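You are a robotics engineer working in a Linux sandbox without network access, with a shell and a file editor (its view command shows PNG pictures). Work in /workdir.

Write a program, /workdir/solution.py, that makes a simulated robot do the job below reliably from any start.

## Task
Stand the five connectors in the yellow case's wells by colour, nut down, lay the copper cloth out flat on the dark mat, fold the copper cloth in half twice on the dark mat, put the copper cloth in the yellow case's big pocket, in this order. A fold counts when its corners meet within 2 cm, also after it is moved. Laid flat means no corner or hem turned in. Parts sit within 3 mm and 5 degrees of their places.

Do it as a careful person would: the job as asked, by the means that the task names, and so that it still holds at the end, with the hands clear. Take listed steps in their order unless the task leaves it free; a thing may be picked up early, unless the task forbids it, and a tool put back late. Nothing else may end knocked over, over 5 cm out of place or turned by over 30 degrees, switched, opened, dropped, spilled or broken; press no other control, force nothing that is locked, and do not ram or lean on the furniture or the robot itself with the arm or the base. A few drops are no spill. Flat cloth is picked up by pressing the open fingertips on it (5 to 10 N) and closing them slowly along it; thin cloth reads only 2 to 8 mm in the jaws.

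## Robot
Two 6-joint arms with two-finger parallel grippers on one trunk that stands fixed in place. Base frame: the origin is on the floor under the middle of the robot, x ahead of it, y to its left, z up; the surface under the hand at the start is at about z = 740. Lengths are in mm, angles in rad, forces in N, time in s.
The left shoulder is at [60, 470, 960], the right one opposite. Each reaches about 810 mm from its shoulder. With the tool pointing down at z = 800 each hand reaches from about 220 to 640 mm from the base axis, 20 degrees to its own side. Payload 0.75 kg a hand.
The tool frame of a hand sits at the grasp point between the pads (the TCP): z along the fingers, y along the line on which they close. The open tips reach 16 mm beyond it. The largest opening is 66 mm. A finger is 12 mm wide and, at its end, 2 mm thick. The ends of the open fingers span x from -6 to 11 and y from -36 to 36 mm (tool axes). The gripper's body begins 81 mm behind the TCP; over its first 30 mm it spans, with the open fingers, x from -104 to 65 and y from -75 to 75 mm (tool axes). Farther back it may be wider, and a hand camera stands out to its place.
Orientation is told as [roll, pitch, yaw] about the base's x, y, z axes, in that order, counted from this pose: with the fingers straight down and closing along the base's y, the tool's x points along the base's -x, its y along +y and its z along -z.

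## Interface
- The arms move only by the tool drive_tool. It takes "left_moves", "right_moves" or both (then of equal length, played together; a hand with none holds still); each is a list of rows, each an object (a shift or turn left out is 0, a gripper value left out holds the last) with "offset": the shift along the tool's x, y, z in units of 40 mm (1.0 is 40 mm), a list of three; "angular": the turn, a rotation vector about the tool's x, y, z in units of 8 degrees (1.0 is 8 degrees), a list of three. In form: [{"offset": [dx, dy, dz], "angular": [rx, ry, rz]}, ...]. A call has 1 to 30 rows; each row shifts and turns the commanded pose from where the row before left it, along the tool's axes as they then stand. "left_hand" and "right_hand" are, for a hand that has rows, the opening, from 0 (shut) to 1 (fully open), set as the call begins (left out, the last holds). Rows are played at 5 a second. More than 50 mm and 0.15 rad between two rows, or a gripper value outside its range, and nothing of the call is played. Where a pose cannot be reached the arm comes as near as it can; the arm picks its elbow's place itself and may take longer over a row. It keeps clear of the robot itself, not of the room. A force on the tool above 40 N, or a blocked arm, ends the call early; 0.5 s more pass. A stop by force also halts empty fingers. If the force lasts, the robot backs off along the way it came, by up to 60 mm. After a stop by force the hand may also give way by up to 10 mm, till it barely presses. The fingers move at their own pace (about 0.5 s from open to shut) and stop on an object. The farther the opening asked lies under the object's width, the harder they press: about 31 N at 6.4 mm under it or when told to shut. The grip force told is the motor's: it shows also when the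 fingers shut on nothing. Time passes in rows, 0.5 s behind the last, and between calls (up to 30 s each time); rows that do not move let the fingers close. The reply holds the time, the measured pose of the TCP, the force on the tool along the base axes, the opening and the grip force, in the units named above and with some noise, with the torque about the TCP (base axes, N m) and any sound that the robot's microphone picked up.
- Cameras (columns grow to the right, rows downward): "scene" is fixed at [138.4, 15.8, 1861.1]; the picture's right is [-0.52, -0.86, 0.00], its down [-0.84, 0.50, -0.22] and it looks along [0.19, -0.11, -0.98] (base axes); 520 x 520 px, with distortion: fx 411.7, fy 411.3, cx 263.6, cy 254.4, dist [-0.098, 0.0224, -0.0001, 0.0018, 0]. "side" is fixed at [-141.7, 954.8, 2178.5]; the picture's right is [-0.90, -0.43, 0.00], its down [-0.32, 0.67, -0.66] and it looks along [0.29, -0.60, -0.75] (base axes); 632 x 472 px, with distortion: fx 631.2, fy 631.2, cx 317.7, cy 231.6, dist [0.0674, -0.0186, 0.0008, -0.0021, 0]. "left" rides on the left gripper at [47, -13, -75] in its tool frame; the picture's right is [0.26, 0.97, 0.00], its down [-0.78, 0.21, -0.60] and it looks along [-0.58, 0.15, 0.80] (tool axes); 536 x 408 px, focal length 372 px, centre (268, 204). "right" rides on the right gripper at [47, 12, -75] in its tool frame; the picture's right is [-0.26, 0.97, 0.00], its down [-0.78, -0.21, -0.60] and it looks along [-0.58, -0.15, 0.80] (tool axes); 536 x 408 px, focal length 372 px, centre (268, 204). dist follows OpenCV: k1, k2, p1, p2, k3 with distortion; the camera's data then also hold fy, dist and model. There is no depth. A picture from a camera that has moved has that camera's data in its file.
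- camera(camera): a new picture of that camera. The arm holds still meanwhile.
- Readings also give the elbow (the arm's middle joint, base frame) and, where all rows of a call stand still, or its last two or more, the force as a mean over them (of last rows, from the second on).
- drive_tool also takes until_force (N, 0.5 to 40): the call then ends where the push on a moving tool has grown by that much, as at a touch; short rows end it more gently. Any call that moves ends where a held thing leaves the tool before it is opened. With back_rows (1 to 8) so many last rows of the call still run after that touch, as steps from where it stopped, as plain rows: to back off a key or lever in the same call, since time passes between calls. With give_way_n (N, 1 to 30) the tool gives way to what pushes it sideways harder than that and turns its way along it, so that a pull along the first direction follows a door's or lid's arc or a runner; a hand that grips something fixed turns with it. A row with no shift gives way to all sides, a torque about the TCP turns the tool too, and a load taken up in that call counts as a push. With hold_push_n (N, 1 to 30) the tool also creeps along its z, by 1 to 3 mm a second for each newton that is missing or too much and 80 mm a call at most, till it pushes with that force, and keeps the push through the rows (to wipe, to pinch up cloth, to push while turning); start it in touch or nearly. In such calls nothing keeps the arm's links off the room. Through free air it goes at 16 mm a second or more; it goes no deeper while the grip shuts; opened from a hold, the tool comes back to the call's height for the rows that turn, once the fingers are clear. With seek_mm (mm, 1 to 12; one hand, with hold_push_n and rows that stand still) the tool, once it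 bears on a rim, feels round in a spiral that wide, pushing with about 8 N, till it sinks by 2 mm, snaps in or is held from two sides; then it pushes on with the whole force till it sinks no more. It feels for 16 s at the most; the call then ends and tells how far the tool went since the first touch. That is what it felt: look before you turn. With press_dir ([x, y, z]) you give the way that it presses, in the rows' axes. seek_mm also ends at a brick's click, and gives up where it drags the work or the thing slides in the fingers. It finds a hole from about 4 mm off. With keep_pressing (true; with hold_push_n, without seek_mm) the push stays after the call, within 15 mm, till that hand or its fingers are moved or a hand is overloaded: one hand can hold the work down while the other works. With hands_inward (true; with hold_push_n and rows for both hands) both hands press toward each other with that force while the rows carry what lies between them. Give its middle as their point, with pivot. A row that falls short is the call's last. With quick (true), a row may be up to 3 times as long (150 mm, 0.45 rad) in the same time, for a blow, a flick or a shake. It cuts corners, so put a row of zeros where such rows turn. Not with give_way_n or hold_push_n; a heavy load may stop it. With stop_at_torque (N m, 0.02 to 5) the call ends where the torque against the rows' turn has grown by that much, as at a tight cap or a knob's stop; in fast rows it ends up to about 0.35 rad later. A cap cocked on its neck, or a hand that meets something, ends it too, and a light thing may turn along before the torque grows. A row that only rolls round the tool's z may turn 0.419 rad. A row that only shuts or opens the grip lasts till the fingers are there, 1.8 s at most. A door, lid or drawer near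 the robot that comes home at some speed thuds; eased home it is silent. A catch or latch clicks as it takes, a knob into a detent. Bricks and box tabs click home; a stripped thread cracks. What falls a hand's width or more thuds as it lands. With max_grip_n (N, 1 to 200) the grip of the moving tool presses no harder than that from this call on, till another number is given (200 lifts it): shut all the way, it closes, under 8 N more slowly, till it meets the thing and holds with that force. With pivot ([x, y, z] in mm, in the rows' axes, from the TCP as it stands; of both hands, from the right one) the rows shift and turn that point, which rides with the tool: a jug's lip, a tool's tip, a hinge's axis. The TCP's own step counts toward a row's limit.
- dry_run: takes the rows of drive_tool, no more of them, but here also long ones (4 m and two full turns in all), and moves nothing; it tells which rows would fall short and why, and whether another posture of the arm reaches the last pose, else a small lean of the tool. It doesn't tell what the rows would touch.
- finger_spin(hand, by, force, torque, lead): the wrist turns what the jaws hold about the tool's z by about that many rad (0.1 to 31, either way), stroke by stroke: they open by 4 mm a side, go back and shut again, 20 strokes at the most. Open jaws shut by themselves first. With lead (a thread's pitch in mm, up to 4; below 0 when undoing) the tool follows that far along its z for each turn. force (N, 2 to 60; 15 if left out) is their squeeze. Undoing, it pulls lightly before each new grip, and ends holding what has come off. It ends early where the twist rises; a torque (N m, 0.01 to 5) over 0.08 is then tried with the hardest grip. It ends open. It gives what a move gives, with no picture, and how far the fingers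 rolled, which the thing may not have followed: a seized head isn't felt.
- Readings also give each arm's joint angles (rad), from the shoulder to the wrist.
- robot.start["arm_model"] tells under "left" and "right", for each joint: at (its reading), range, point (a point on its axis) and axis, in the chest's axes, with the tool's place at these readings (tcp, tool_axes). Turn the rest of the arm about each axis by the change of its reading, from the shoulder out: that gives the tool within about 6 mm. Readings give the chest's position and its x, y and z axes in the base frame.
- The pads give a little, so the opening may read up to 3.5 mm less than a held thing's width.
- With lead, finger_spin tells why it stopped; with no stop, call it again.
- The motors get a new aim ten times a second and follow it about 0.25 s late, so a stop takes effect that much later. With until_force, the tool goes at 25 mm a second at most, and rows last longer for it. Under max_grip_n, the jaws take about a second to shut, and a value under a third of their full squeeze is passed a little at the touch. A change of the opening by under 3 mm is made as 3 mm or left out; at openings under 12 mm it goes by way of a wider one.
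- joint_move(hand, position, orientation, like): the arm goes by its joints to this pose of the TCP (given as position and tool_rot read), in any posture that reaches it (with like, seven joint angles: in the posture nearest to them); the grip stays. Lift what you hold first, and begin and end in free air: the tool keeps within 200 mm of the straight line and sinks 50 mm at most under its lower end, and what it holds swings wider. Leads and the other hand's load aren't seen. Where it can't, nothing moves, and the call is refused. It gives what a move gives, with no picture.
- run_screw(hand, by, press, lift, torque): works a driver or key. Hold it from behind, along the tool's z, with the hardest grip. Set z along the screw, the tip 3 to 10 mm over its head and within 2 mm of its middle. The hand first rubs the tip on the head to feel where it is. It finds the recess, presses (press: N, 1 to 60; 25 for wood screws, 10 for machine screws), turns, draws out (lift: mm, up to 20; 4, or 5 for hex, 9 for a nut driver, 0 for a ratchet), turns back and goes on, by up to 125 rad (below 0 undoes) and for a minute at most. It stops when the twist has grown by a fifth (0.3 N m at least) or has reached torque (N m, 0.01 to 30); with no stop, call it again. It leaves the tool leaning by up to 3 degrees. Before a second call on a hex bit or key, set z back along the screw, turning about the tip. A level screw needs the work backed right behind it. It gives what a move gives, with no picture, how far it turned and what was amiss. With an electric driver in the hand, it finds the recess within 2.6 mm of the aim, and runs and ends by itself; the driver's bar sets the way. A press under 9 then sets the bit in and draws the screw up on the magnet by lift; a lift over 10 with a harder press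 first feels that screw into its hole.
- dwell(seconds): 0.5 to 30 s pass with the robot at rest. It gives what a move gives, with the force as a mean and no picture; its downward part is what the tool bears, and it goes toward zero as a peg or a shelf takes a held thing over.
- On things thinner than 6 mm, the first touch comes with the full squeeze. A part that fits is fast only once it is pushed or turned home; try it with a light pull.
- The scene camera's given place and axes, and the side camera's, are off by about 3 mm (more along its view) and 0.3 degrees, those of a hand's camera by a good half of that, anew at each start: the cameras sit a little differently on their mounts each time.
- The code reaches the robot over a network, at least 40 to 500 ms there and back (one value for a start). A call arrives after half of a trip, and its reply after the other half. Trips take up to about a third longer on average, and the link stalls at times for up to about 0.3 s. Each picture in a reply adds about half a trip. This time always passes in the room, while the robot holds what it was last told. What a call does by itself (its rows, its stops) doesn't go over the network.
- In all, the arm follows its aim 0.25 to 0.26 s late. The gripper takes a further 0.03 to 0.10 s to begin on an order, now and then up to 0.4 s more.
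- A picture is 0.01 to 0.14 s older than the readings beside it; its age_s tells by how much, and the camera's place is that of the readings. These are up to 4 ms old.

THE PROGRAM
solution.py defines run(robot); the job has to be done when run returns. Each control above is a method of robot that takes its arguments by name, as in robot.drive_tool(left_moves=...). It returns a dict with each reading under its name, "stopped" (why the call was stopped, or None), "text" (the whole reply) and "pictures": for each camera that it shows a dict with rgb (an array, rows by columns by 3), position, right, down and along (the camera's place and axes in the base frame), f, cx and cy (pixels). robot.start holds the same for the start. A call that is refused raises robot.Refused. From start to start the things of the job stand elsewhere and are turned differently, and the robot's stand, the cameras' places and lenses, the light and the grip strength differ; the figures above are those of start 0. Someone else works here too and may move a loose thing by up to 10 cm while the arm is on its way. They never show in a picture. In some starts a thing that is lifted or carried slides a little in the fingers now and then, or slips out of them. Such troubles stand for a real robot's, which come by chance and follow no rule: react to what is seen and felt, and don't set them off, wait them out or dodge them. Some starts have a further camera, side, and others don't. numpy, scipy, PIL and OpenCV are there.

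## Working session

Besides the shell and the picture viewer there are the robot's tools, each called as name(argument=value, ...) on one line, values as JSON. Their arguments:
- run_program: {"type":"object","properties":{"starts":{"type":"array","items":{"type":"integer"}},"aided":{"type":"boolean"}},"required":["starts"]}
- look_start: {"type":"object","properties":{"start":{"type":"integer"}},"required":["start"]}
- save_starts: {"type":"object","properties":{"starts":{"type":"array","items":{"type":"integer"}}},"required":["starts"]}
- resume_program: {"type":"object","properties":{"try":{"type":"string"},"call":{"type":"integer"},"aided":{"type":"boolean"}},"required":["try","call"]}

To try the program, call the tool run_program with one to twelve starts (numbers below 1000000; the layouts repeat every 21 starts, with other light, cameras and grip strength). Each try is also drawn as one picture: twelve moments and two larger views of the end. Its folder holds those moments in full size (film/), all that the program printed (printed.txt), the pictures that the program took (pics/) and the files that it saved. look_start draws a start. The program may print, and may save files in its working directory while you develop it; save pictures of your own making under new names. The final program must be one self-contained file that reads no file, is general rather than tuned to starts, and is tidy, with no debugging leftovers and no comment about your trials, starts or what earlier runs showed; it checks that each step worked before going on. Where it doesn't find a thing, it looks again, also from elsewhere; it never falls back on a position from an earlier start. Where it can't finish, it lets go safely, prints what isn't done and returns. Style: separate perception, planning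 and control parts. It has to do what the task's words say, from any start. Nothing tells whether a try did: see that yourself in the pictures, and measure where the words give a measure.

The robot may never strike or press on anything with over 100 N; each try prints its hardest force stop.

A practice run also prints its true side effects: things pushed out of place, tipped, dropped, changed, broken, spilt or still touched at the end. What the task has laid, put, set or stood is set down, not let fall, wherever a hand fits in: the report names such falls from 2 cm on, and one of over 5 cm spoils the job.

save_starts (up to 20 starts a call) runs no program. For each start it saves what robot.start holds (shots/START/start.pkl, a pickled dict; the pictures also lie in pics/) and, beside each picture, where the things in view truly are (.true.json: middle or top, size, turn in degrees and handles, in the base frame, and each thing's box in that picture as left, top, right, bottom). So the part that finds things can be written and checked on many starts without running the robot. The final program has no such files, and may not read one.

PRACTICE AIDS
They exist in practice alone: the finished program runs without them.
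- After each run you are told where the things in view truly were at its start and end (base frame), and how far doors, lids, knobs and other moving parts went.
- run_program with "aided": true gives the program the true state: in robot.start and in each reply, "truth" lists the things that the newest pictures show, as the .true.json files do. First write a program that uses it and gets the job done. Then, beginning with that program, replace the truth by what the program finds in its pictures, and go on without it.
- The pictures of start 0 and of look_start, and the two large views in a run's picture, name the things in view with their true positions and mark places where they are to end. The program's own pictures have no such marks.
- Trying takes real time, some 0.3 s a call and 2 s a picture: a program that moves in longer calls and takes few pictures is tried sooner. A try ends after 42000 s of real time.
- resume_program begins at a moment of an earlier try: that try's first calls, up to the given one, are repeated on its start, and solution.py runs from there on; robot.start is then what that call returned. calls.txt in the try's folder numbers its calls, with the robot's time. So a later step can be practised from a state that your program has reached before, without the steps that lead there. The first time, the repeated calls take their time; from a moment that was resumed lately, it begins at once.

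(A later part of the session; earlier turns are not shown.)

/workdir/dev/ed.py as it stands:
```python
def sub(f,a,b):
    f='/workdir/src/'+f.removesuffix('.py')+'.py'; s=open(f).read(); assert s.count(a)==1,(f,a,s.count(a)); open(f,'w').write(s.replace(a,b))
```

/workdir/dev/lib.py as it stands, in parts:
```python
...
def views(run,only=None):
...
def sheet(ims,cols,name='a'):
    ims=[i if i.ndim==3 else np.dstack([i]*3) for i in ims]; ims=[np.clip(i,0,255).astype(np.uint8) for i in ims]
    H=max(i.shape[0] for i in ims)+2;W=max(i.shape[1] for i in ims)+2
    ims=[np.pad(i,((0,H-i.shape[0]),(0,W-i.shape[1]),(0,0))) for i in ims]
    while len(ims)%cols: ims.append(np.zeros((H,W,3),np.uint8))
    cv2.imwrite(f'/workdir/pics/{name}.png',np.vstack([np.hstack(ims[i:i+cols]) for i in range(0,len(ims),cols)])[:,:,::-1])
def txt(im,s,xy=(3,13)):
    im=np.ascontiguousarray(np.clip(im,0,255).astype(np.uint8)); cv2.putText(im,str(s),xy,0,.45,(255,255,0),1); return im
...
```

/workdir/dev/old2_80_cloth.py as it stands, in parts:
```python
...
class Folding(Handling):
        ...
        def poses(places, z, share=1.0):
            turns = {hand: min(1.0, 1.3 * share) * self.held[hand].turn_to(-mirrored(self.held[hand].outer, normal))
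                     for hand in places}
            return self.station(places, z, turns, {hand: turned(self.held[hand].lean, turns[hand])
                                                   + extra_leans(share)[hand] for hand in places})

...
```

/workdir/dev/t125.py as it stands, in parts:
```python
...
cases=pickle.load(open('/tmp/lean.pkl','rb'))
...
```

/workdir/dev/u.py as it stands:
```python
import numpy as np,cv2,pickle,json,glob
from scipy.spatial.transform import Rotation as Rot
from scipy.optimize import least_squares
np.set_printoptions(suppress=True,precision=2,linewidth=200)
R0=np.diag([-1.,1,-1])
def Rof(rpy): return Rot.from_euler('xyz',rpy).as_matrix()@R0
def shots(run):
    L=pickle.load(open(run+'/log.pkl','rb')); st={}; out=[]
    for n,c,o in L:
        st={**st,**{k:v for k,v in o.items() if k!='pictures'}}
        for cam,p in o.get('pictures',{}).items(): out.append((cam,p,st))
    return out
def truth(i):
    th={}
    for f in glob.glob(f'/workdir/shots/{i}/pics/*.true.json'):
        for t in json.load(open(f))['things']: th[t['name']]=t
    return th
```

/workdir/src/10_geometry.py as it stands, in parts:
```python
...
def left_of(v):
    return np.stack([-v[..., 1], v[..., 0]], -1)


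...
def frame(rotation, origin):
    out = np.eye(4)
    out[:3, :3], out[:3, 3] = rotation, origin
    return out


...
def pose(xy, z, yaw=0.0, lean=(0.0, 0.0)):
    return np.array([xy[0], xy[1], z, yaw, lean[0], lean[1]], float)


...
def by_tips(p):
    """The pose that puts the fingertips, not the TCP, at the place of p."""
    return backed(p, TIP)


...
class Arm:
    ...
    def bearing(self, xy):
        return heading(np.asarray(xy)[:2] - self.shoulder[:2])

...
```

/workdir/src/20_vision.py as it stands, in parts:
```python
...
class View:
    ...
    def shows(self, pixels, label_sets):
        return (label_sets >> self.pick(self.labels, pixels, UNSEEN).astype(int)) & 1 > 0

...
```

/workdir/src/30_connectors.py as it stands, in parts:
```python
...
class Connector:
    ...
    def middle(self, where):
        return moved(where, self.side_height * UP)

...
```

```bash
cd /workdir/runs; grep -v 'text:' 080_start240/log.txt | cut -c1-220 | sed -n '100,150p'; ls 080_start236/pics | head -100 | tr '\n' ' '; cat ../dev/t124.py; cat ../dev/t125.py
```

```text
   [335] SETBACK the orange connector is out of reach
  574 s: the orange connector is out of reach
   [335] recover held False gap 65.8 at [177,-377,889]
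   [369] loose {'orange': ('[226,-378,749]', -80, 0.88)} seated ['blue', 'green', 'red', 'white']
      true r[322,-289,778]/0 o[221,-347,750]/90 b[322,-371,778]/0 w[322,-417,779]/0 g[323,-460,790]/0
  674 s: stand_up orange
[369] STAND_UP t=673 orange
   [371] spot [223,-351,749] tilt 85 -79 0.77 ([221.0, -347.0, 750.0], 90)
   [371] SETBACK the orange connector is out of reach
  678 s: the orange connector is out of reach
   [371] recover held False gap 65.8 at [181,-377,894]
  686 s: stand_up orange
[375] STAND_UP t=685 orange
   [377] spot [223,-350,749] tilt 85 -79 0.85 ([221.0, -347.0, 750.0], 90)
   [377] SETBACK the orange connector is out of reach
  691 s: the orange connector is out of reach
   [377] recover held False gap 65.8 at [180,-380,890]
   [411] loose {'orange': ('[225,-378,750]', -81, 0.89)} seated ['blue', 'green', 'red', 'white']
      true r[322,-289,778]/0 o[221,-347,750]/90 b[322,-371,778]/0 w[322,-417,779]/0 g[323,-460,790]/0
  790 s: stand_up orange
[411] STAND_UP t=790 orange
   [413] spot [223,-351,749] tilt 86 -79 0.86 ([221.0, -347.0, 750.0], 90)
   [413] SETBACK the orange connector is out of reach
  795 s: the orange connector is out of reach
   [413] recover held False gap 65.8 at [181,-376,893]
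  802 s: stand_up orange
000_left.json 000_left.png 000_right.json 000_right.png 000_scene.json 000_scene.png 000_side.json 000_side.png 002_scene.json 002_scene.png 003_scene.json 003_scene.png 004_scene.json 004_scene.png 007_left.json 007_left.png 009_left.json 009_left.png 012_left.json 012_left.png 014_left.json 014_left.png 017_left.json 017_left.png 019_left.json 019_left.png 023_left.json 023_left.png 027_right.json 027_right.png 030_right.json 030_right.png 032_right.json 032_right.png 035_right.json 035_right.png 037_right.json 037_right.png 040_right.json 040_right.png 042_right.json 042_right.png 045_right.json 045_right.png 047_right.json 047_right.png 051_right.json 051_right.png 054_right.json 054_right.png 057_right.json 057_right.png 069_right.json 069_right.png 077_right.json 077_right.png 091_right.json 091_right.png 094_right.json 094_right.png 097_right.json 097_right.png 108_right.json 108_right.png 122_right.json 122_right.png 124_right.json 124_right.png 128_right.json 128_right.png 143_scene.json 143_scene.png 145_right.json 145_right.png 148_right.json 148_right.png 150_right.json 150_right.png 152_right.json 152_right.png 155_right.json 155_right.png 157_right.json 157_right.png 160_right.json 160_right.png 162_right.json 162_right.png 164_right.json 164_right.png 166_right.json 166_right.png 169_right.json 169_right.png 171_right.json 171_right.png 173_right.json 173_right.png 175_right.json 175_right.png from lib import *
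cases={}
for r in sorted(glob.glob('/workdir/runs/07[23789]_*')):
    r=os.path.basename(r)
    if not os.path.exists('/workdir/runs/'+r+'/pics'): continue
    for d in pickle.load(open('/workdir/runs/'+r+'/log.pkl','rb'))['views']:
        if d['camera']!='right' or d['gaps']['right']<45: continue
        for t in d['truth'] or []:
            n=t['name'].split()[0]
            if n in CONNECTORS and t['centre'][2]>700 and (4<t.get('tilt',0)<84 or t.get('tilt',0)>96):
                key=(r,n,tuple((np.array(t['centre'])/8).round().astype(int)))
                cases.setdefault(key,[]).append((d['call'],t))
pickle.dump(cases,open('/tmp/lean.pkl','wb'))
ims=[]
for (r,n,_),L in cases.items():
    t=L[0][1]; print(r,n,t['centre'],t['tilt'],t.get('foot_top_z'),len(L),[c for c,_ in L][:6])
    if len(L)<2: continue
    calls=[c for c,_ in L]
    best=None
    for v in views(r,lambda d:d['call'] in calls[:12]):
        p=v.project(np.array(t['centre'])); m=min(p[0],536-p[0],p[1],408-p[1],60)-abs(p[0]-268)*.15
        if best is None or m>best[0]: best=(m,v,p)
    ims.append(txt(crop(best[1].rgb*1.3,best[2],70,2),'%s %s %d z%d'%(r[-3:],n,t['tilt'],t['centre'][2])))
print(t)
sheet(ims,6)
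from lib import *
from multiprocessing import Pool
cases=pickle.load(open('/tmp/lean.pkl','rb'))
def one(item):
    (r,n,_),L=item; T=dict(L); c=CONNECTORS[n]; out=[]
    S=pickle.load(open('/workdir/runs/'+r+'/log.pkl','rb'))['check']
    for v in views(r,lambda d:d['call'] in list(T)[:20]):
        t=T[v.call]; j=pickle.loads(S[v.call])['job']; t0=time.process_time()
        f=c.find(v,j['mat'],j['case'],True); dt=time.process_time()-t0
        p=v.project(np.array(t['centre'])); vis=15<p[0]<520 and 15<p[1]<393
        if f: out.append('%d:%.2f t%d %s %.0fs'%(v.call,f[1],np.arccos(f[0][2,2])/DEG,np.rint(moved(f[0],c.length/2*UP)-t['centre']).astype(int).tolist(),dt))
        elif vis: out.append('%d:- %.0fs'%(v.call,dt))
    return '%s %s tilt %d\n   '%(r,n,t['tilt'])+' | '.join(out)
with Pool(2) as P:
    for s in P.imap(one,list(cases.items())[-2:]): print(s)
```

```bash
cd /workdir; cat src/40_planning.py
```

```text
# ======================================================================================
# Planning
# ======================================================================================

def finger_room(p, gap, posts):
    """The least distance from the fingers, which widen upward, to posts [x, y, top, radius]."""
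    x, y, z = moved(np.linalg.inv(frame_of(p)), posts[:, :3]).T
    rise = np.maximum(TIP - z, 0)
    beside = np.maximum(np.abs(x) - 10 - 0.3 * rise, 0)
    behind = np.maximum(np.abs(y) - gap / 2 - 3 - 0.22 * rise, np.maximum(gap / 2 - np.abs(y), -5))
    room = np.where(beside > 0, np.hypot(beside, np.maximum(behind, 0)), behind) - posts[:, 3]
    return np.min(room[z < TIP + 3], initial=100.0)


def roomiest(arm, poses, gap, posts, dislike):
    """Of the poses that the arm has, also higher up, the one that leaves the fingers most room; or None."""
    for p in sorted(poses, key=lambda p: dislike(p) - min(finger_room(p, gap, posts), 16)):
        if arm.takes(p) and arm.joints_for(raised(p, 90)) is not None:
            return p
    return None


def standing_grip(arm, connector, foot, gap, posts):
    """The pose that takes a standing connector from above. Near the robot's plate it leans inward, far off outward."""
    bearing, z = arm.bearing(foot), foot[2] + connector.grip_height
    poses = []
    for yaw in bearing + np.arange(-100, 101, 5) * DEG:
        lean = min(0.0, 1.2 * most_lean_ahead(at_height(foot, z - TIP), yaw) - 0.02) / max(np.cos(yaw), 0.1)
        poses += [pose(foot, z, yaw, (lean + more) * way(yaw)) for more in (0.0, 0.2, 0.4) if lean > -0.62]
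    return roomiest(arm, poses, gap, posts, lambda p: 2 * abs(p[3] - bearing) + 20 * norm(p[4:]))


def lying_grip(arm, connector, where, gap, posts, leans):
    """The pose that takes a lying connector across its body, leaning toward its nut by one of the leans."""
    middle, nutward = connector.middle(where), unit(-where[:2, 2])
    bearing = arm.bearing(middle)
    poses = []
    for way_round, lean, roll, aside in itertools.product((1, -1), leans, (0, -0.2, 0.2), range(-6, 7, 2)):
        if way_round * lean > -0.5:
            yaw = bearing + wrap(heading(way_round * nutward) - bearing)
            z = middle[2] - connector.radius + 2.5 + FINGER_HALF * abs(np.sin(lean)) + gap / 2 * abs(roll)
            across = left_of(nutward)
            poses.append(by_tips(pose(middle[:2] + aside * across, z, yaw, lean * nutward + roll * across)))

    def dislike(p):
        off = moved(np.linalg.inv(frame_of(p)), middle)
        return abs(p[3] - bearing) + 0.3 * abs(off[1]) + 20 * abs(p[4:] @ left_of(nutward)) + 3 * abs(p[4:] @ nutward)

    return roomiest(arm, poses, gap, posts, dislike)


def holding_poses(arm, held, where, height=0.0):
    """Poses that bring a held thing into that frame, turned any way about the vertical through it at that height."""
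    pivot = frame(np.eye(3), moved(where, height * UP))
    return [pose_of(pivot @ twist(np.r_[yaw * UP, 0, 0, 0]) @ np.linalg.inv(pivot) @ where @ np.linalg.inv(held),
                    arm.bearing(pivot[:2, 3])) for yaw in np.arange(0, 360, 5) * DEG]


def resting_pose(arm, connector, held, where, posts):
    """The pose that sets a held connector down in that frame, turned so that a lying one is across the arm's line."""
    bearing = arm.bearing(connector.middle(where))
    poses = [p for p in holding_poses(arm, held, where, connector.side_height) if abs(p[3] - bearing) < 2.3]

    def dislike(p):
        nutward = -(frame_of(p) @ held)[:2, 2]
        return 0.2 * abs(p[3] - bearing) - min(arm.slack(p), 70) / 20 - 2 * nutward @ way(bearing - 1.2)

    return roomiest(arm, poses, 0.0, posts, dislike)


def near_edge(mat):
    """The x of the bench's near edge, which runs just outside the mat."""
    return mat[0] - MAT_HALF - EDGE_BEFORE_MAT


def off_the_edge(p, own, gap, posts, mat):
    """The pose moved away from the bench's edge, as far as the fingers and their load (own posts) have room."""
    def rooms(run):
        apart = norm(posts[:, None, :2] - own[:, :2] - (run, 0)) - posts[:, 3:] - own[:, 3]
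        return np.r_[apart.min(1), finger_room(p + (run, 0, 0, 0, 0, 0), gap, posts)]

    run, least = 0.0, np.minimum(rooms(0.0) - 1, 12)
    while own[:, 0].min() + run < near_edge(mat) + 110 and (rooms(run + 3) > least).all():
        run += 3
    return p + (run, 0, 0, 0, 0, 0)


def low_path(start, end, posts, radius):
    """A way for a connector's foot, round the posts if that lets it stay lower. Gives its turning point and height."""
    def height(via):
        points = np.vstack([np.linspace(start, via, 30), np.linspace(via, end, 30)])
        near = norm(posts[:, None, :2] - points).min(1) < posts[:, 3] + radius + 17
        return max(CASE_RIM_Z, posts[near, 2].max(initial=0.0)) + 18

    vias = [(start + end) / 2] + [end + (-50, dy) for dy in (0, -30, 30)] + [end + (55, dy) for dy in (0, -60, 60)]
    via = min(vias, key=lambda via: height(via) + 0.03 * (norm(via - start) + norm(end - via)))
    return via, height(via)


def pinch_pose(arm, tip, z, depth, tilt=0.0, liked_lean=0.0):
    """Fingers that close on the tip's outward line, depth mm inside it, the outer one lower by tilt.

    Both fingertips have to bear, so the hand may only lean across that line, on which it then
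    sets their lower edges. Where that is not enough to reach, the line is turned.
    """
    xy = tip.xy - depth * tip.outward
    bearing = arm.bearing(xy)
    swing = wrap(heading(tip.outward) + np.pi / 2 - bearing, np.pi)
    for share in np.arange(1, -0.01, -0.05):
        yaw = bearing + share * swing
        closing = left_of(way(yaw)) * np.sign(left_of(way(yaw)) @ tip.outward)
        for lean in sorted(np.arange(-0.36, 0.76, 0.03), key=lambda lean: abs(lean - liked_lean)):
            edge = FINGER_HALF * np.clip(lean / 0.1, -1, 1)
            p = by_tips(pose(xy + edge * way(yaw), z + edge * np.sin(lean), yaw, lean * way(yaw) - tilt * closing))
            if arm.takes(p) and arm.joints_for(raised(p, 55)) is not None:
                return p
    return None


def ridge_pose(arm, spot, z, liked_lean):
    """Fingers that close across the spot's outward line, and so raise a ridge along it."""
    return pinch_pose(arm, Tip(spot.xy, left_of(spot.outward)), z, 0.0, liked_lean=liked_lean)


def pinch_cost(arm, tip):
    """How awkward the tip is for this arm, in rad of leaning and turning."""
    p = pinch_pose(arm, tip, MAT_Z, 11)
    if p is None:
        return np.inf
    return norm(p[4:]) + 2 * abs(way(p[3]) @ tip.outward)


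def share_out(arms, tips):
    """Gives two tips to the hands. Returns how awkward that is, and which hand takes which."""
    spots = dict(zip(HANDS, sorted(tips, key=lambda tip: -tip.xy[1])))
    across = unit(spots["left"].xy - spots["right"].xy)[1]
    return sum(pinch_cost(arms[hand], spots[hand]) for hand in HANDS) + 1 - across, spots


def turns_over(spots, shape):
    """Whether cloth that is lifted by these tips and drawn toward the robot lands on its other face."""
    return left_of(spots["left"].xy - spots["right"].xy) @ (shape.middle - spots["right"].xy) > 0


def best_edge(arms, pairs, shape):
    """Of pairs of neighbouring corners, the one to lay the cloth by. Turning it over undoes curls."""
    def cost(pair):
        awkward, spots = share_out(arms, pair)
        return 10 * awkward + pair[0].flaw + pair[1].flaw - 10 * turns_over(spots, shape)

    return share_out(arms, min(pairs, key=cost))[1]


def best_tip(arm, shape):
    """The tip of a heap that looks most like a free corner; None if the arm reaches none."""
    costs = {tip: tip.flaw + 8 * pinch_cost(arm, tip) + 0.1 * tip.xy.sum() for tip in shape.tips()[:6]}
    return min((tip for tip in costs if np.isfinite(costs[tip])), key=costs.get, default=None)


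MOST_DENT = 13.0
# How blunt the corners may look, from the near right on: to need no smoothing, and to pass after it.
NEAT_CORNERS, FLAT_CORNERS = (9, 5, 5, 9), (9, 7, 7, 9)


def turned_in(corners, limits):
    """Where those corners are bent that are blunter than their limits."""
    return [Tip(tip.inside(tip.flaw + 4).xy, tip.outward, flaw=tip.flaw + 4)
            for tip, limit in zip(corners, limits) if tip.flaw > limit]


def cloth_place(mat):
    """Where the middle of the flat cloth should be: on the mat, and in good reach of both hands."""
    return np.array([np.clip(432, mat[0] - 32, mat[0] + 25), mat[1] + 19])


def strip_place(mat):
    """Where the middle of the first fold should be: on the mat, and with room for both hands side by side."""
    return np.array([469.0, np.clip(-20, mat[1] - 34, mat[1] + 34)])


def hangs_over(shape, mat):
    return shape.points[:, 0].min() < near_edge(mat)


def is_square(shape):
    """Whether all of the cloth lies open, but for its corners."""
    corners = shape.frame()
    hems_whole = all(norm(corners - dent.xy).min() < 45 for dent in shape.dents(MOST_DENT))
    return shape.share > 0.94 and side_lengths(corners).min() > CLOTH_SIDE - 16 and hems_whole


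def lies_ready(shape, mat):
    """Whether the open cloth lies on the mat, straight and in reach."""
    corners = shape.frame()
    askew = heading(corners[1] + corners[2] - corners[0] - corners[3])
    return (np.abs(unplaced(mat, corners)).max() < MAT_HALF + 2 and abs(askew) < 10 * DEG
            and norm(shape.middle - cloth_place(mat)) < 35 and corners[:, 0].min() > 240)


def measures(shape, length, width, slack):
    """Whether the cloth fills a rectangle with these sides along x and y. Layers that miss each other lengthen them."""
    corners = shape.frame()
    filled = shape.share * CLOTH_SIDE ** 2 / cv2.contourArea(corners.astype(np.float32))
    excess = side_lengths(corners) - SEEN_WIDER - [length, width] * 2
    return filled > 0.88 and excess.min() > -32 and excess.max() < slack


def top_shift(stack):
    """How far to draw the packet's top corner: toward the robot, and away from the fold, which gives less."""
    return np.array([np.clip(stack.offset[0] + 2, -30, 0), np.clip(0.7 * (stack.offset[1] - 3), 0, 12)])


def pocket_entry(case):
    """The middle of the pocket's wall on the mat's side, pointing into the pocket."""
    inward = way(case[2] - np.pi / 2)
    return Tip(placed(case, POCKET_MIDDLE) - CASE_HALF[1] * inward, inward)


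def packet_place(case):
    """Where the near end of the second fold should lie: in reach, and nearly in line with the pocket."""
    entry, y = pocket_entry(case).xy, -90.0
    return np.array([np.clip(entry[0] - CLOTH_SIDE / 4 - 0.35 * (y - entry[1]), 325, 390), y])


def beyond_pocket(shape, case):
    """How far the cloth reaches beyond the pocket's floor."""
    return (np.abs(unplaced(case, shape.points) - POCKET_MIDDLE) - POCKET_HALF).max()
```

```bash
cd /workdir; cat src/10_geometry.py
```

```text
"""Packs a range test kit: five connectors into their wells, then the copper cloth,
spread out and folded twice on the mat, into the big pocket.

Parts: geometry, perception, planning, control, and the job that ties them together.
Lengths are in mm, angles in rad. A pose is [x, y, z, yaw, lean_x, lean_y]: the place of
the TCP, the heading of the hand, and the way and angle by which the fingers lean.
"""
import itertools

import cv2
import numpy as np
from scipy import ndimage
from scipy.optimize import least_squares
from scipy.spatial.transform import Rotation

# ======================================================================================
# Geometry
# ======================================================================================

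HANDS = ("left", "right")
UP = np.array([0.0, 0.0, 1.0])
FINGERS_DOWN = np.diag([-1.0, 1.0, -1.0])
TIP = 16.0
FINGER_HALF = 6.0
FULL_GAP = 66.0
DEG = np.pi / 180

TABLE_Z = 740.0
MAT_Z = 742.0
MAT_HALF = 205.0
EDGE_BEFORE_MAT = 34.0
CASE_HALF = np.array([145.0, 113.0])
CASE_RIM_Z = 774.0
POCKET_MIDDLE = np.array([30.5, 0.0])
POCKET_HALF = np.array([111.5, 110.0])
POCKET_Z = 744.0
RING_Z = 772.7
RING_OUTER = 17.5
RING_INNER = 12.3
WELL_FLOOR_Z = 750.0
CLOTH_SIDE = 320.0
WELLS = {"green": (-113.1, -87.05), "white": (-113.1, -43.95), "blue": (-113.1, 3.1),
         "orange": (-113.1, 44.15), "red": (-113.1, 85.15)}
SQUARE = np.array([[-1.0, -1.0], [1.0, -1.0], [1.0, 1.0], [-1.0, 1.0]])


def norm(v):
    return np.linalg.norm(v, axis=-1)


def unit(v):
    v = np.asarray(v, float)
    return v / np.maximum(norm(v), 1e-9)[..., None]


def wrap(angle, period=2 * np.pi):
    return (angle + period / 2) % period - period / 2


def heading(v):
    return np.arctan2(v[1], v[0])


def way(angle):
    return np.array([np.cos(angle), np.sin(angle)])


def left_of(v):
    return np.stack([-v[..., 1], v[..., 0]], -1)


def turned(v, angle):
    return np.cos(angle) * v + np.sin(angle) * left_of(v)


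def at_height(xy, z):
    xy = np.asarray(xy, float)[..., :2]
    return np.concatenate([xy, np.broadcast_to(z, xy.shape[:-1])[..., None]], -1)


def placed(place, points):
    """Points of a thing that stands at place = [x, y, yaw], in the base frame."""
    c, s = way(place[2])
    out = np.array(points, float)
    out[..., :2] = out[..., :2] @ np.array([[c, s], [-s, c]]) + place[:2]
    return out


def unplaced(place, points):
    c, s = way(place[2])
    return (np.asarray(points, float)[..., :2] - place[:2]) @ np.array([[c, -s], [s, c]])


def turn(rotvec):
    return cv2.Rodrigues(np.asarray(rotvec, float))[0]


def rotvec_of(matrix):
    return Rotation.from_matrix(matrix).as_rotvec()


def frame(rotation, origin):
    out = np.eye(4)
    out[:3, :3], out[:3, 3] = rotation, origin
    return out


def twist(x):
    return frame(turn(x[:3]), x[3:6])


def twist_of(transform):
    return np.r_[rotvec_of(transform[:3, :3]), transform[:3, 3]]


def steps_through(frames):
    """The twists that lead from each frame to the next."""
    return [twist_of(np.linalg.inv(a) @ b) for a, b in zip(frames, frames[1:])]


def moved(transform, points):
    return np.asarray(points, float) @ transform[:3, :3].T + transform[:3, 3]


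def pose(xy, z, yaw=0.0, lean=(0.0, 0.0)):
    return np.array([xy[0], xy[1], z, yaw, lean[0], lean[1]], float)


def raised(p, dz):
    return p + np.array([0, 0, dz, 0, 0, 0])


def frame_of(p):
    return frame(turn([p[5], -p[4], 0.0]) @ turn(p[3] * UP) @ FINGERS_DOWN, p[:3])


def pose_of(transform, near_yaw):
    fingers = transform[:3, 2]
    lean = unit(fingers[:2]) * np.arccos(np.clip(-fingers[2], -1, 1))
    upright = turn([-lean[1], lean[0], 0.0]) @ transform[:3, :3]
    yaw = near_yaw + wrap(heading(-upright[:2, 0]) - near_yaw)
    return pose(transform[:2, 3], transform[2, 3], yaw, lean)


def backed(p, distance):
    """The pose drawn back along its fingers."""
    return np.r_[p[:3] - distance * frame_of(p)[:3, 2], p[3:]]


def withdrawn(p, distance):
    """The pose drawn back along its pads, as steeply as they allow."""
    closing = frame_of(p)[:3, 1]
    return np.r_[p[:3] + distance * unit(UP - closing[2] * closing), p[3:]]


def by_tips(p):
    """The pose that puts the fingertips, not the TCP, at the place of p."""
    return backed(p, TIP)


def support_z(xy, mat, case):
    """The height of what a small thing would rest on there."""
    on_case = unplaced(case, xy)
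    if (np.abs(on_case - POCKET_MIDDLE) < POCKET_HALF).all():
        return POCKET_Z
    if (np.abs(on_case) < CASE_HALF).all():
        return RING_Z
    return MAT_Z if (np.abs(unplaced(mat, xy)) < MAT_HALF).all() else TABLE_Z


def most_lean_ahead(tips, yaw):
    """How far the fingers may lean along x there before the gripper nears the robot's plate."""
    return (tips[0] - 244 - 13 * abs(np.sin(yaw)) + 0.6 * max(0.0, tips[2] - 765)) / 103


class Setback(Exception):
    """A step did not work out; the job looks again and decides how to go on."""


class Arm:
    """Kinematics of one arm, and the errors by which it differs from its readings.

    errors: six joint offsets, a shift of the shoulder, a twist of the camera on its mount.
    """

    JOINTS = [0, 1, 3, 4, 5, 6]
    ERROR_SPREAD = np.array([0.03, 0.02, 0.02, 0.06, 0.04, 0.06, 8, 8, 6,
                             0.004, 0.004, 0.004, 2, 2, 2])

    def __init__(self, model, chest):
        def pick(key):
            return np.array(model[key], float)[self.JOINTS]

        self.zero, self.limits = pick("at"), pick("range")
        self.axes, self.points = unit(pick("axis")), pick("point") + chest
        axes = Rotation.from_matrix(np.array(model["tool_axes"]).T).as_matrix()
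        self.tool = frame(axes, np.array(model["tcp"]) + chest)
        self.shoulder = self.points[1]
        self.hand_length = norm(self.points[4] - self.tool[:3, 3])
        self.span = norm(self.points[2] - self.points[1]) + norm(self.points[4] - self.points[2])
        self.roll_sign = np.sign(self.axes[5] @ self.tool[:3, 2])
        self.errors = np.zeros(15)

    def chain(self, q):
        """Tool frame at the joint angles q, and the joints' axes and points there."""
        rotation, shift = np.eye(3), np.zeros(3)
        axes, points = np.empty((6, 3)), np.empty((6, 3))
        for j in range(6):
            axes[j], points[j] = rotation @ self.axes[j], rotation @ self.points[j] + shift
            rotation = rotation @ turn(self.axes[j] * (q[j] - self.zero[j]))
            shift = points[j] - rotation @ self.points[j]
        return frame(rotation, shift) @ self.tool, axes, points

    def correction(self, q, errors=None):
        """Takes a frame on the hand from where it is read to where it truly is."""
        errors = self.errors if errors is None else errors
        out = self.chain(q + errors[:6])[0] @ np.linalg.inv(self.chain(q)[0])
        out[:3, 3] += errors[6:9]
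        return out

    def true_camera(self, q, read_frame, errors=None):
        errors = self.errors if errors is None else errors
        return self.correction(q, errors) @ read_frame @ twist(errors[9:])

    def bearing(self, xy):
        return heading(np.asarray(xy)[:2] - self.shoulder[:2])

    def joints_for(self, p, margin=0.06):
        """Joint readings at which the tool truly has the pose p; None if out of reach."""
        goal = frame_of(p)
        goal[:3, 3] -= self.errors[6:9]
        wrist = goal[:3, 3] - self.hand_length * goal[:3, 2]
        if norm(wrist - self.shoulder) > self.span - 40 * margin - 1:
            return None
        bearing = self.bearing(wrist)
        q = np.array([bearing * self.axes[0, 2], 0.1, 1.7, 0.0, 1.2,
                      wrap(bearing - p[3]) * self.roll_sign])
        for _ in range(40):
            now, axes, points = self.chain(q)
            miss = np.r_[(goal[:3, 3] - now[:3, 3]) / 300, rotvec_of(goal[:3, :3] @ now[:3, :3].T)]
            if norm(miss) < 2e-4:
                q = q - self.errors[:6]
                inside = (q > self.limits[:, 0] + margin) & (q < self.limits[:, 1] - margin)
                return q if inside.all() and q[4] > 0.12 else None
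            jacobian = np.vstack([np.cross(axes, now[:3, 3] - points).T / 300, axes.T])
            step = np.linalg.solve(jacobian.T @ jacobian + 1e-5 * np.eye(6), jacobian.T @ miss)
            q = q + step * min(1.0, 0.5 / np.abs(step).max())
        return None

    def slack(self, p):
        """How much farther the arm could stretch in that pose."""
        return self.span - norm(moved(frame_of(p), -self.hand_length * UP) - self.errors[6:9] - self.shoulder)

    def takes(self, p):
        """Whether the arm has the pose with room to spare, off the robot's own plate and with the wrist bent."""
        tips = moved(frame_of(p), TIP * UP)
        if self.slack(p) < 14 or p[4] > most_lean_ahead(tips, p[3]) + 1e-6:
            return False
        q = self.joints_for(p)
        return q is not None and q[4] > 0.22 and abs(q[3]) < 1.5

    def reaching(self, xy, z, yaw, lean=(0.0, 0.0)):
        """A pose with the fingertips there, as near to that yaw and lean as the arm allows."""
        bearing = self.bearing(xy)
        for turn_share, lean_share in itertools.product((1.0, 0.8, 0.5, 0.0), np.linspace(1, 0, 13)):
            facing = bearing + turn_share * (yaw - bearing)
            for more in np.arange(0, 1.35, 0.03):
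                leaning = lean_share * np.asarray(lean) + more * way(bearing)
                leaning[0] = min(leaning[0], most_lean_ahead(at_height(xy, z), facing))
                p = by_tips(pose(xy, z, facing, leaning))
                if self.takes(p):
                    return p
                if self.slack(p) > 60:
                    break
        raise Setback("a place is out of reach")
```

```bash
cd /workdir; cat dev/lib.py; cat dev/harness.py; cat dev/build.py
```

```text
import glob,json,pickle,time,sys,os
exec(''.join(open(f).read() for f in sorted(glob.glob('/workdir/src/*.py'))))
from u import truth
np.set_printoptions(suppress=True,precision=2,linewidth=200)
def views(run,only=None):
    run='/workdir/runs/'+run; V=pickle.load(open(run+'/log.pkl','rb'))['views']
    fs=[f for f in sorted(glob.glob(run+'/pics/*.png'),key=lambda f:int(os.path.basename(f).split('_')[0])) if not os.path.basename(f).startswith('000')][-len(V):]
    out=[]
    for f,d in zip(fs,V):
        assert d['camera'] in f,(f,d['camera'])
        if only and not only(d): continue
        p=json.load(open(f[:-4]+'.json')); p['rgb']=cv2.imread(f)[:,:,::-1]; v=View(p,d['tone']); v.frame=d['frame']; v.tool=d['tool']; v.joints=d['joints']; v.gap=d['gap']; v.info=d; v.file=f; v.call=d['call']; v.camera=d['camera']; out.append(v)
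    return out
def state(run,call):
    return pickle.loads(pickle.load(open('/workdir/runs/'+run+'/log.pkl','rb'))['check'][call])
def sheet(ims,cols,name='a'):
    ims=[i if i.ndim==3 else np.dstack([i]*3) for i in ims]; ims=[np.clip(i,0,255).astype(np.uint8) for i in ims]
    H=max(i.shape[0] for i in ims)+2;W=max(i.shape[1] for i in ims)+2
    ims=[np.pad(i,((0,H-i.shape[0]),(0,W-i.shape[1]),(0,0))) for i in ims]
    while len(ims)%cols: ims.append(np.zeros((H,W,3),np.uint8))
    cv2.imwrite(f'/workdir/pics/{name}.png',np.vstack([np.hstack(ims[i:i+cols]) for i in range(0,len(ims),cols)])[:,:,::-1])
def txt(im,s,xy=(3,13)):
    im=np.ascontiguousarray(np.clip(im,0,255).astype(np.uint8)); cv2.putText(im,str(s),xy,0,.45,(255,255,0),1); return im
def ortho(v,plan,z=742):
    return v.sample(v.rgb,v.project(at_height(plan.xy,z)))
def up(im): return np.ascontiguousarray(np.swapaxes(im,0,1)[::-1,::-1])
PAL=np.array([(70,80,100),(150,110,60),(230,200,0),(255,0,0),(255,130,0),(0,60,255),(0,200,0),(255,160,170),(255,255,255),(0,0,0),(90,0,90)],np.uint8)
def crop(im,px,r,s=1):
    o=cv2.getRectSubPix(np.clip(im,0,255).astype(np.uint8),(2*r,2*r),tuple(float(a) for a in px)); return cv2.resize(o,None,fx=s,fy=s,interpolation=cv2.INTER_NEAREST)
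def overlay(v,o,r=75,s=3,centre=None):
    px=v.project(o.points); c=np.rint(px.mean(0) if centre is None else centre); im=crop(v.rgb*1.4,c-.5,r,s); ok=o.agreeing(v)
    for p,k in zip(px,ok): cv2.circle(im,tuple(np.rint((p-c+r+.5)*s-.5).astype(int)),1,(0,255,255) if k else (255,0,255),-1)
    return im
def landmarks(run,call):
    L=pickle.load(open('/workdir/runs/'+run+'/log.pkl','rb'))['check']
    k=max([c for c in L if c<=call] or [min(L)]); s=pickle.loads(L[k]); return s


# ---- development harness
import pickle, base64, zlib, traceback
np.set_printoptions(suppress=True, precision=2, linewidth=200)
import builtins, io
OUT = []
def print(*a):
    f = io.StringIO(); builtins.print(*a, file=f); OUT.append(f.getvalue())
VIEWS = []; NCALL = [0]; CHECK = {}
_call, _look = Rig.call, Rig.look
def call(self, control, **a):
    r = _call(self, control, **a); NCALL[0] += 1
    if r.get("stopped"): print("  [%d] stopped:" % NCALL[0], r["stopped"])
    odd = [l for l in r.get("text", "").split("\n") if l != "taken" and not any(l.startswith(k) for k in ("clock", "left_", "right_", "chest", "left joints allow", "right joints allow"))]
    if odd: print("  [%d] text:" % NCALL[0], odd)
    snapshot(); return r
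def look(self, camera):
    v = _look(self, camera)
    VIEWS.append(dict(call=NCALL[0], camera=camera, frame=v.frame, tool=v.tool, joints=v.joints, tone=v.tone, gap=getattr(v, 'gap', None), truth=self.readings.get("truth"),
                      poses={h: self.pose(h) for h in HANDS}, gaps={h: self.gap(h) for h in HANDS}))
    return v
Rig.call, Rig.look = call, look
JOB = [None]; FROM = [None]
def snapshot():
    j = JOB[0]
    if j is None: return
    r = j.rig
    CHECK[NCALL[0]] = pickle.dumps(dict(job={k: v for k, v in j.__dict__.items() if isinstance(v, (np.ndarray, int, float, str, bool, tuple, type(None)))},
        rig={k: v for k, v in r.__dict__.items() if k not in ("robot", "arms", "aims")}, errors={h: r.arms[h].errors for h in HANDS}))
def cloth_truth(j):
    for t in j.rig.readings.get("truth") or []:
        if t["name"] == "copper cloth": return t
def tell(j, tag=""):
    t = cloth_truth(j)
    print("[%d] %s" % (NCALL[0], tag), "t=%.0f" % j.rig.readings["clock"], "gaps", j.rig.gap("left"), j.rig.gap("right"),
          t and (np.array(t["own_corners"]).astype(int).tolist(), t["lies_open"], t["top_z"]))
class _Start:
    def __init__(s, r): s.start = r
def run(robot):
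    if STATES:
        sts = [(k, pickle.loads(zlib.decompress(base64.b64decode(v)))) for k, v in STATES.items()]
        key, st = min(sts, key=lambda s: abs(s[1]["rig"]["readings"]["clock"] - robot.start["clock"]) + 50 * np.abs(np.subtract(s[1]["rig"]["readings"]["left_joint angles"], robot.start["left_joint angles"])).sum())
        STATE_CALL = key[1]; FROM[0] = key; print("resumed", key, st["rig"]["readings"]["clock"], robot.start["clock"])
        job = Job(_Start(st["rig"]["readings"])); job.rig.robot = robot; job.rig.fixed_cameras = ['scene']
        job.__dict__.update(st["job"]); job.rig.__dict__.update(st["rig"]); NCALL[0] = STATE_CALL
        for h in HANDS: job.rig.arms[h].errors = st["errors"][h]
    else:
        job = Job(robot)
    JOB[0] = job
    try:
        experiment(job)
    except Exception:
        builtins.print('EXCEPTION')
        print("".join(l for l in traceback.format_exc().splitlines(True) if "^^" not in l and "~~" not in l)[-600:])
    finally:
        pickle.dump(dict(views=VIEWS, check=CHECK), open("log.pkl", "wb"))
        open("log.txt", "w").write("".join(OUT))
import sys,glob,pickle,base64,zlib
# build.py a.py,b.py [run call]...
src=''.join(open(f).read() for f in sorted(glob.glob('/workdir/src/*.py')))
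if len(sys.argv)>1:
    st={}
    for run,c in zip(sys.argv[2::2],sys.argv[3::2]):
        st[run,int(c)]=base64.b64encode(zlib.compress(pickle.load(open(f'/workdir/runs/{run}/log.pkl','rb'))['check'][int(c)])).decode()
    src+=open('/workdir/dev/harness.py').read()+f'\nSTATES={st!r}\n'+''.join(open(f).read() for f in sys.argv[1].split(','))
compile(src,'solution.py','exec')
open('/workdir/solution.py','w').write(src)
```

```bash
cd /workdir/dev; cat > t126.py <<'E'
from lib import *
ims=[]
for r,calls in (('080_start236',(150,300)),('080_start240',(371,))):
    for v in views(r,lambda d:d['call'] in calls):
        ims.append(txt(v.rgb*1.3,'%s %d'%(r,v.call)))
sheet(ims,3)
E
python3 t126.py; cd ../runs; grep -v 'text:' 080_start242/log.txt | cut -c1-200 | grep -E 'spot|SETBACK|true|DROP|loose' | sed -n '1,60p'
```

```text
   [43] loose {'blue': ('[238,-275,740]', 'up', 0.9), 'green': ('[248,-335,740]', 'up', 0.98), 'orange': ('[240,-434,740]', 'up', 0.82), 'white': ('[249,-499,740]', 'up', 0.95), 'red': ('[334,-534,740
      true r[337,-535,768]/0 o[243,-434,768]/0 b[241,-276,768]/0 w[252,-500,769]/0 g[251,-335,780]/0
   [45] spot [249,-499,768] tilt 0 166 0.97 ([252.0, -500.0, 769.0], 0)
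   [48] spot [249,-499,768] tilt 0 170 0.98 ([252.0, -500.0, 769.0], 0)
   [78] spot [238,-275,768] tilt 0 129 0.86 ([241.0, -276.0, 768.0], 0)
   [81] spot [238,-275,768] tilt 0 157 0.97 ([241.0, -276.0, 768.0], 0)
   [111] spot [239,-433,768] tilt 0 100 0.85 ([243.0, -434.0, 768.0], 0)
   [114] spot [239,-433,768] tilt 0 130 0.96 ([243.0, -434.0, 768.0], 0)
   [123] DROPPED [254,-427,870] [273,-401,870]
   [123] SETBACK the hand was stopped on its way
   [131] loose {'green': ('[248,-335,740]', 'up', 1.0), 'orange': ('[231,-435,745]', -24, 0.71), 'red': ('[334,-534,740]', 'up', 0.82)} seated ['blue', 'white']
      true r[337,-535,768]/0 o[208,-423,750]/90 b[322,-370,778]/0 w[322,-417,779]/0 g[251,-335,780]/0
   [133] spot [334,-534,768] tilt 0 -55 0.91 ([337.0, -535.0, 768.0], 0)
   [136] spot [334,-534,768] tilt 0 -139 0.95 ([337.0, -535.0, 768.0], 0)
   [145] DROPPED [320,-414,867] [320,-352,871]
   [145] SETBACK the hand was stopped on its way
   [179] loose {'green': ('[248,-335,740]', 'up', 0.98), 'orange': ('[230,-431,746]', -20, 0.8), 'red': ('[300,-399,779]', -85, 0.8)} seated ['blue', 'white']
      true r[302,-372,782]/90 o[208,-423,750]/90 b[322,-371,778]/0 w[322,-417,779]/0 g[251,-335,780]/0
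   [181] spot [298,-372,783] tilt 89 -87 0.85 ([302.0, -372.0, 782.0], 90)
   [189] SETBACK the way is blocked
   [223] loose {'green': ('[248,-335,740]', 'up', 1.0), 'orange': ('[230,-431,746]', -20, 0.85), 'red': ('[301,-398,777]', -84, 0.81)} seated ['blue', 'white']
      true r[301,-372,782]/90 o[208,-423,750]/90 b[322,-371,778]/0 w[322,-417,779]/0 g[251,-335,780]/0
   [225] spot [248,-334,780] tilt 0 173 0.98 ([251.0, -335.0, 780.0], 0)
   [228] spot [248,-335,780] tilt 0 179 0.88 ([251.0, -335.0, 780.0], 0)
   [258] spot [298,-371,783] tilt 92 -88 0.77 ([302.0, -372.0, 782.0], 90)
   [266] SETBACK the way is blocked
   [272] SETBACK the orange connector is not as it was
   [306] loose {'orange': ('[230,-432,746]', -21, 0.86), 'red': ('[300,-399,781]', -86, 0.77)} seated ['blue', 'green', 'white']
      true r[302,-372,782]/90 o[208,-423,750]/90 b[322,-370,778]/0 w[322,-416,779]/0 g[322,-459,790]/0
   [308] spot [298,-371,783] tilt 90 -87 0.80 ([302.0, -372.0, 782.0], 90)
   [316] SETBACK the way is blocked
   [350] loose {'orange': ('[230,-430,746]', -20, 0.83), 'red': ('[300,-398,780]', -85, 0.83)} seated ['blue', 'green', 'white']
      true r[302,-371,782]/90 o[208,-423,750]/90 b[322,-370,778]/0 w[322,-416,779]/0 g[322,-459,790]/0
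   [352] spot [294,-345,802] tilt 47 52 0.61 ([208.0, -423.0, 750.0], 90)
   [362] SETBACK the orange connector is not in the fingers
   [370] loose {'orange': ('[230,-435,745]', -25, 0.71), 'red': ('[298,-399,781]', -88, 0.7)} seated ['blue', 'green', 'white']
      true r[302,-371,782]/90 o[208,-423,750]/90 b[322,-370,778]/0 w[322,-416,779]/0 g[322,-459,790]/0
```

View /workdir/pics/a.png

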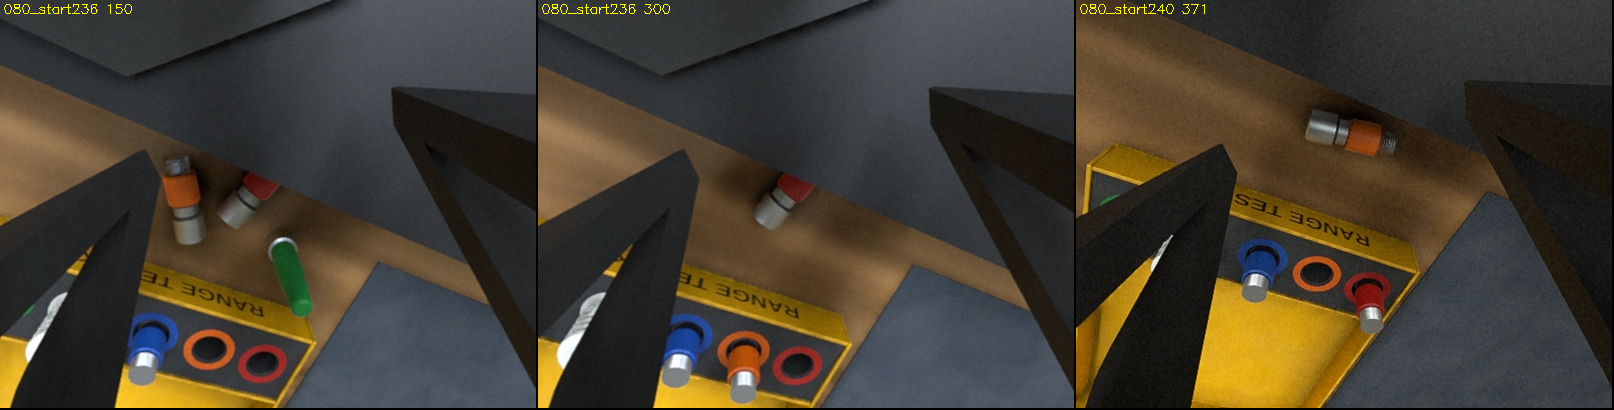

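```bash
cd /workdir/dev; cp -r ../src ../old/src_080; cat > p90.py <<'E'
from ed import sub
sub('70_seating','''        """Looks at a lying connector from where all of it shows. Gives its frame."""
        xy = connector.middle(self.loose[connector.name][0])[:2]
        yaw = self.arm.bearing(xy)
''','''        """Looks at a lying connector from where all of it shows, near the robot's plate side on. Gives its frame."""
        xy = connector.middle(self.loose[connector.name][0])[:2]
        yaw = self.arm.bearing(xy)
        yaw = yaw if xy[0] > 255 else np.copysign(np.pi / 2, yaw)
''')
sub('40_planning','''    for way_round, lean, roll, aside in itertools.product((1, -1), leans, (0, -0.2, 0.2), range(-6, 7, 2)):
        if way_round * lean > -0.5:''','''    rolls, shifts = (0, -0.2, 0.2, -0.4, 0.4), (0, 12, -12) if len(leans) > 1 else (0,)
    for way_round, lean, roll, aside, along in itertools.product((1, -1), leans, rolls, range(-6, 7, 2), shifts):
        if way_round * lean > -0.5:''')
sub('40_planning','''            across = left_of(nutward)
            poses.append(by_tips(pose(middle[:2] + aside * across, z, yaw, lean * nutward + roll * across)))
''','''            xy = middle[:2] + aside * across + along * nutward
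            poses.append(by_tips(pose(xy, z + along * where[2, 2] * -1, yaw, lean * nutward + roll * across)))
''')
E
sed -n 1,5p ed.py; time python3 - <<'E'
import re
s=open('/workdir/dev/t125.py').read().replace("list(cases.items())[-2:]","list(cases.items())").replace("list(T)[:20]","list(T)[:6]")
open('/workdir/dev/t127.py','w').write(s)
E
timeout 500 python3 t127.py
```

```text
def sub(f,a,b):
    f='/workdir/src/'+f.removesuffix('.py')+'.py'; s=open(f).read(); assert s.count(a)==1,(f,a,s.count(a)); open(f,'w').write(s.replace(a,b))
073_start177 white tilt 81
   283:- 2s | 285:- 0s | 291:0.67 t72 [-3, 0, 1] 2s | 293:0.78 t89 [-3, 1, 2] 0s
073_start179 blue tilt 36
   96:0.67 t31 [-3, 1, 7] 2s | 98:- 1s | 104:- 2s | 106:- 3s
073_start183 white tilt 83
   64:0.62 t0 [310, 303, -15] 1s | 66:0.68 t81 [-1, -2, 1] 2s | 70:0.69 t87 [-2, -1, 3] 3s | 72:- 3s
073_start184 white tilt 100
   64:0.75 t95 [-4, -4, 1] 0s | 66:- 0s | 68:0.65 t95 [-4, -4, 1] 1s | 87:0.73 t96 [-4, -5, 1] 2s | 89:- 0s
077_start202 green tilt 40
   177:0.68 t34 [-2, 2, 4] 5s
077_start202 green tilt 42
   210:0.62 t38 [-3, 0, 1] 6s
078_start210 green tilt 123
   198:- 6s | 200:0.78 t122 [9, -2, -4] 9s | 204:0.64 t24 [6, 2, 11] 7s | 206:0.79 t122 [7, -2, -2] 6s
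078_start221 white tilt 180
   176:- 0s | 184:0.72 t102 [9, 7, -7] 1s | 186:0.76 t100 [11, 3, -6] 1s
078_start221 orange tilt 83
   200:0.83 t87 [25, -3, -29] 1s | 208:0.88 t68 [8, 3, -11] 7s | 210:0.69 t68 [2, -2, 0] 7s
078_start221 red tilt 48
   241:0.60 t30 [-16, 208, 45] 4s | 243:0.78 t46 [2, -1, 0] 1s | 247:0.74 t47 [2, -2, 0] 1s
real	0m0.036s
user	0m0.028s
sys	0m0.004s
```

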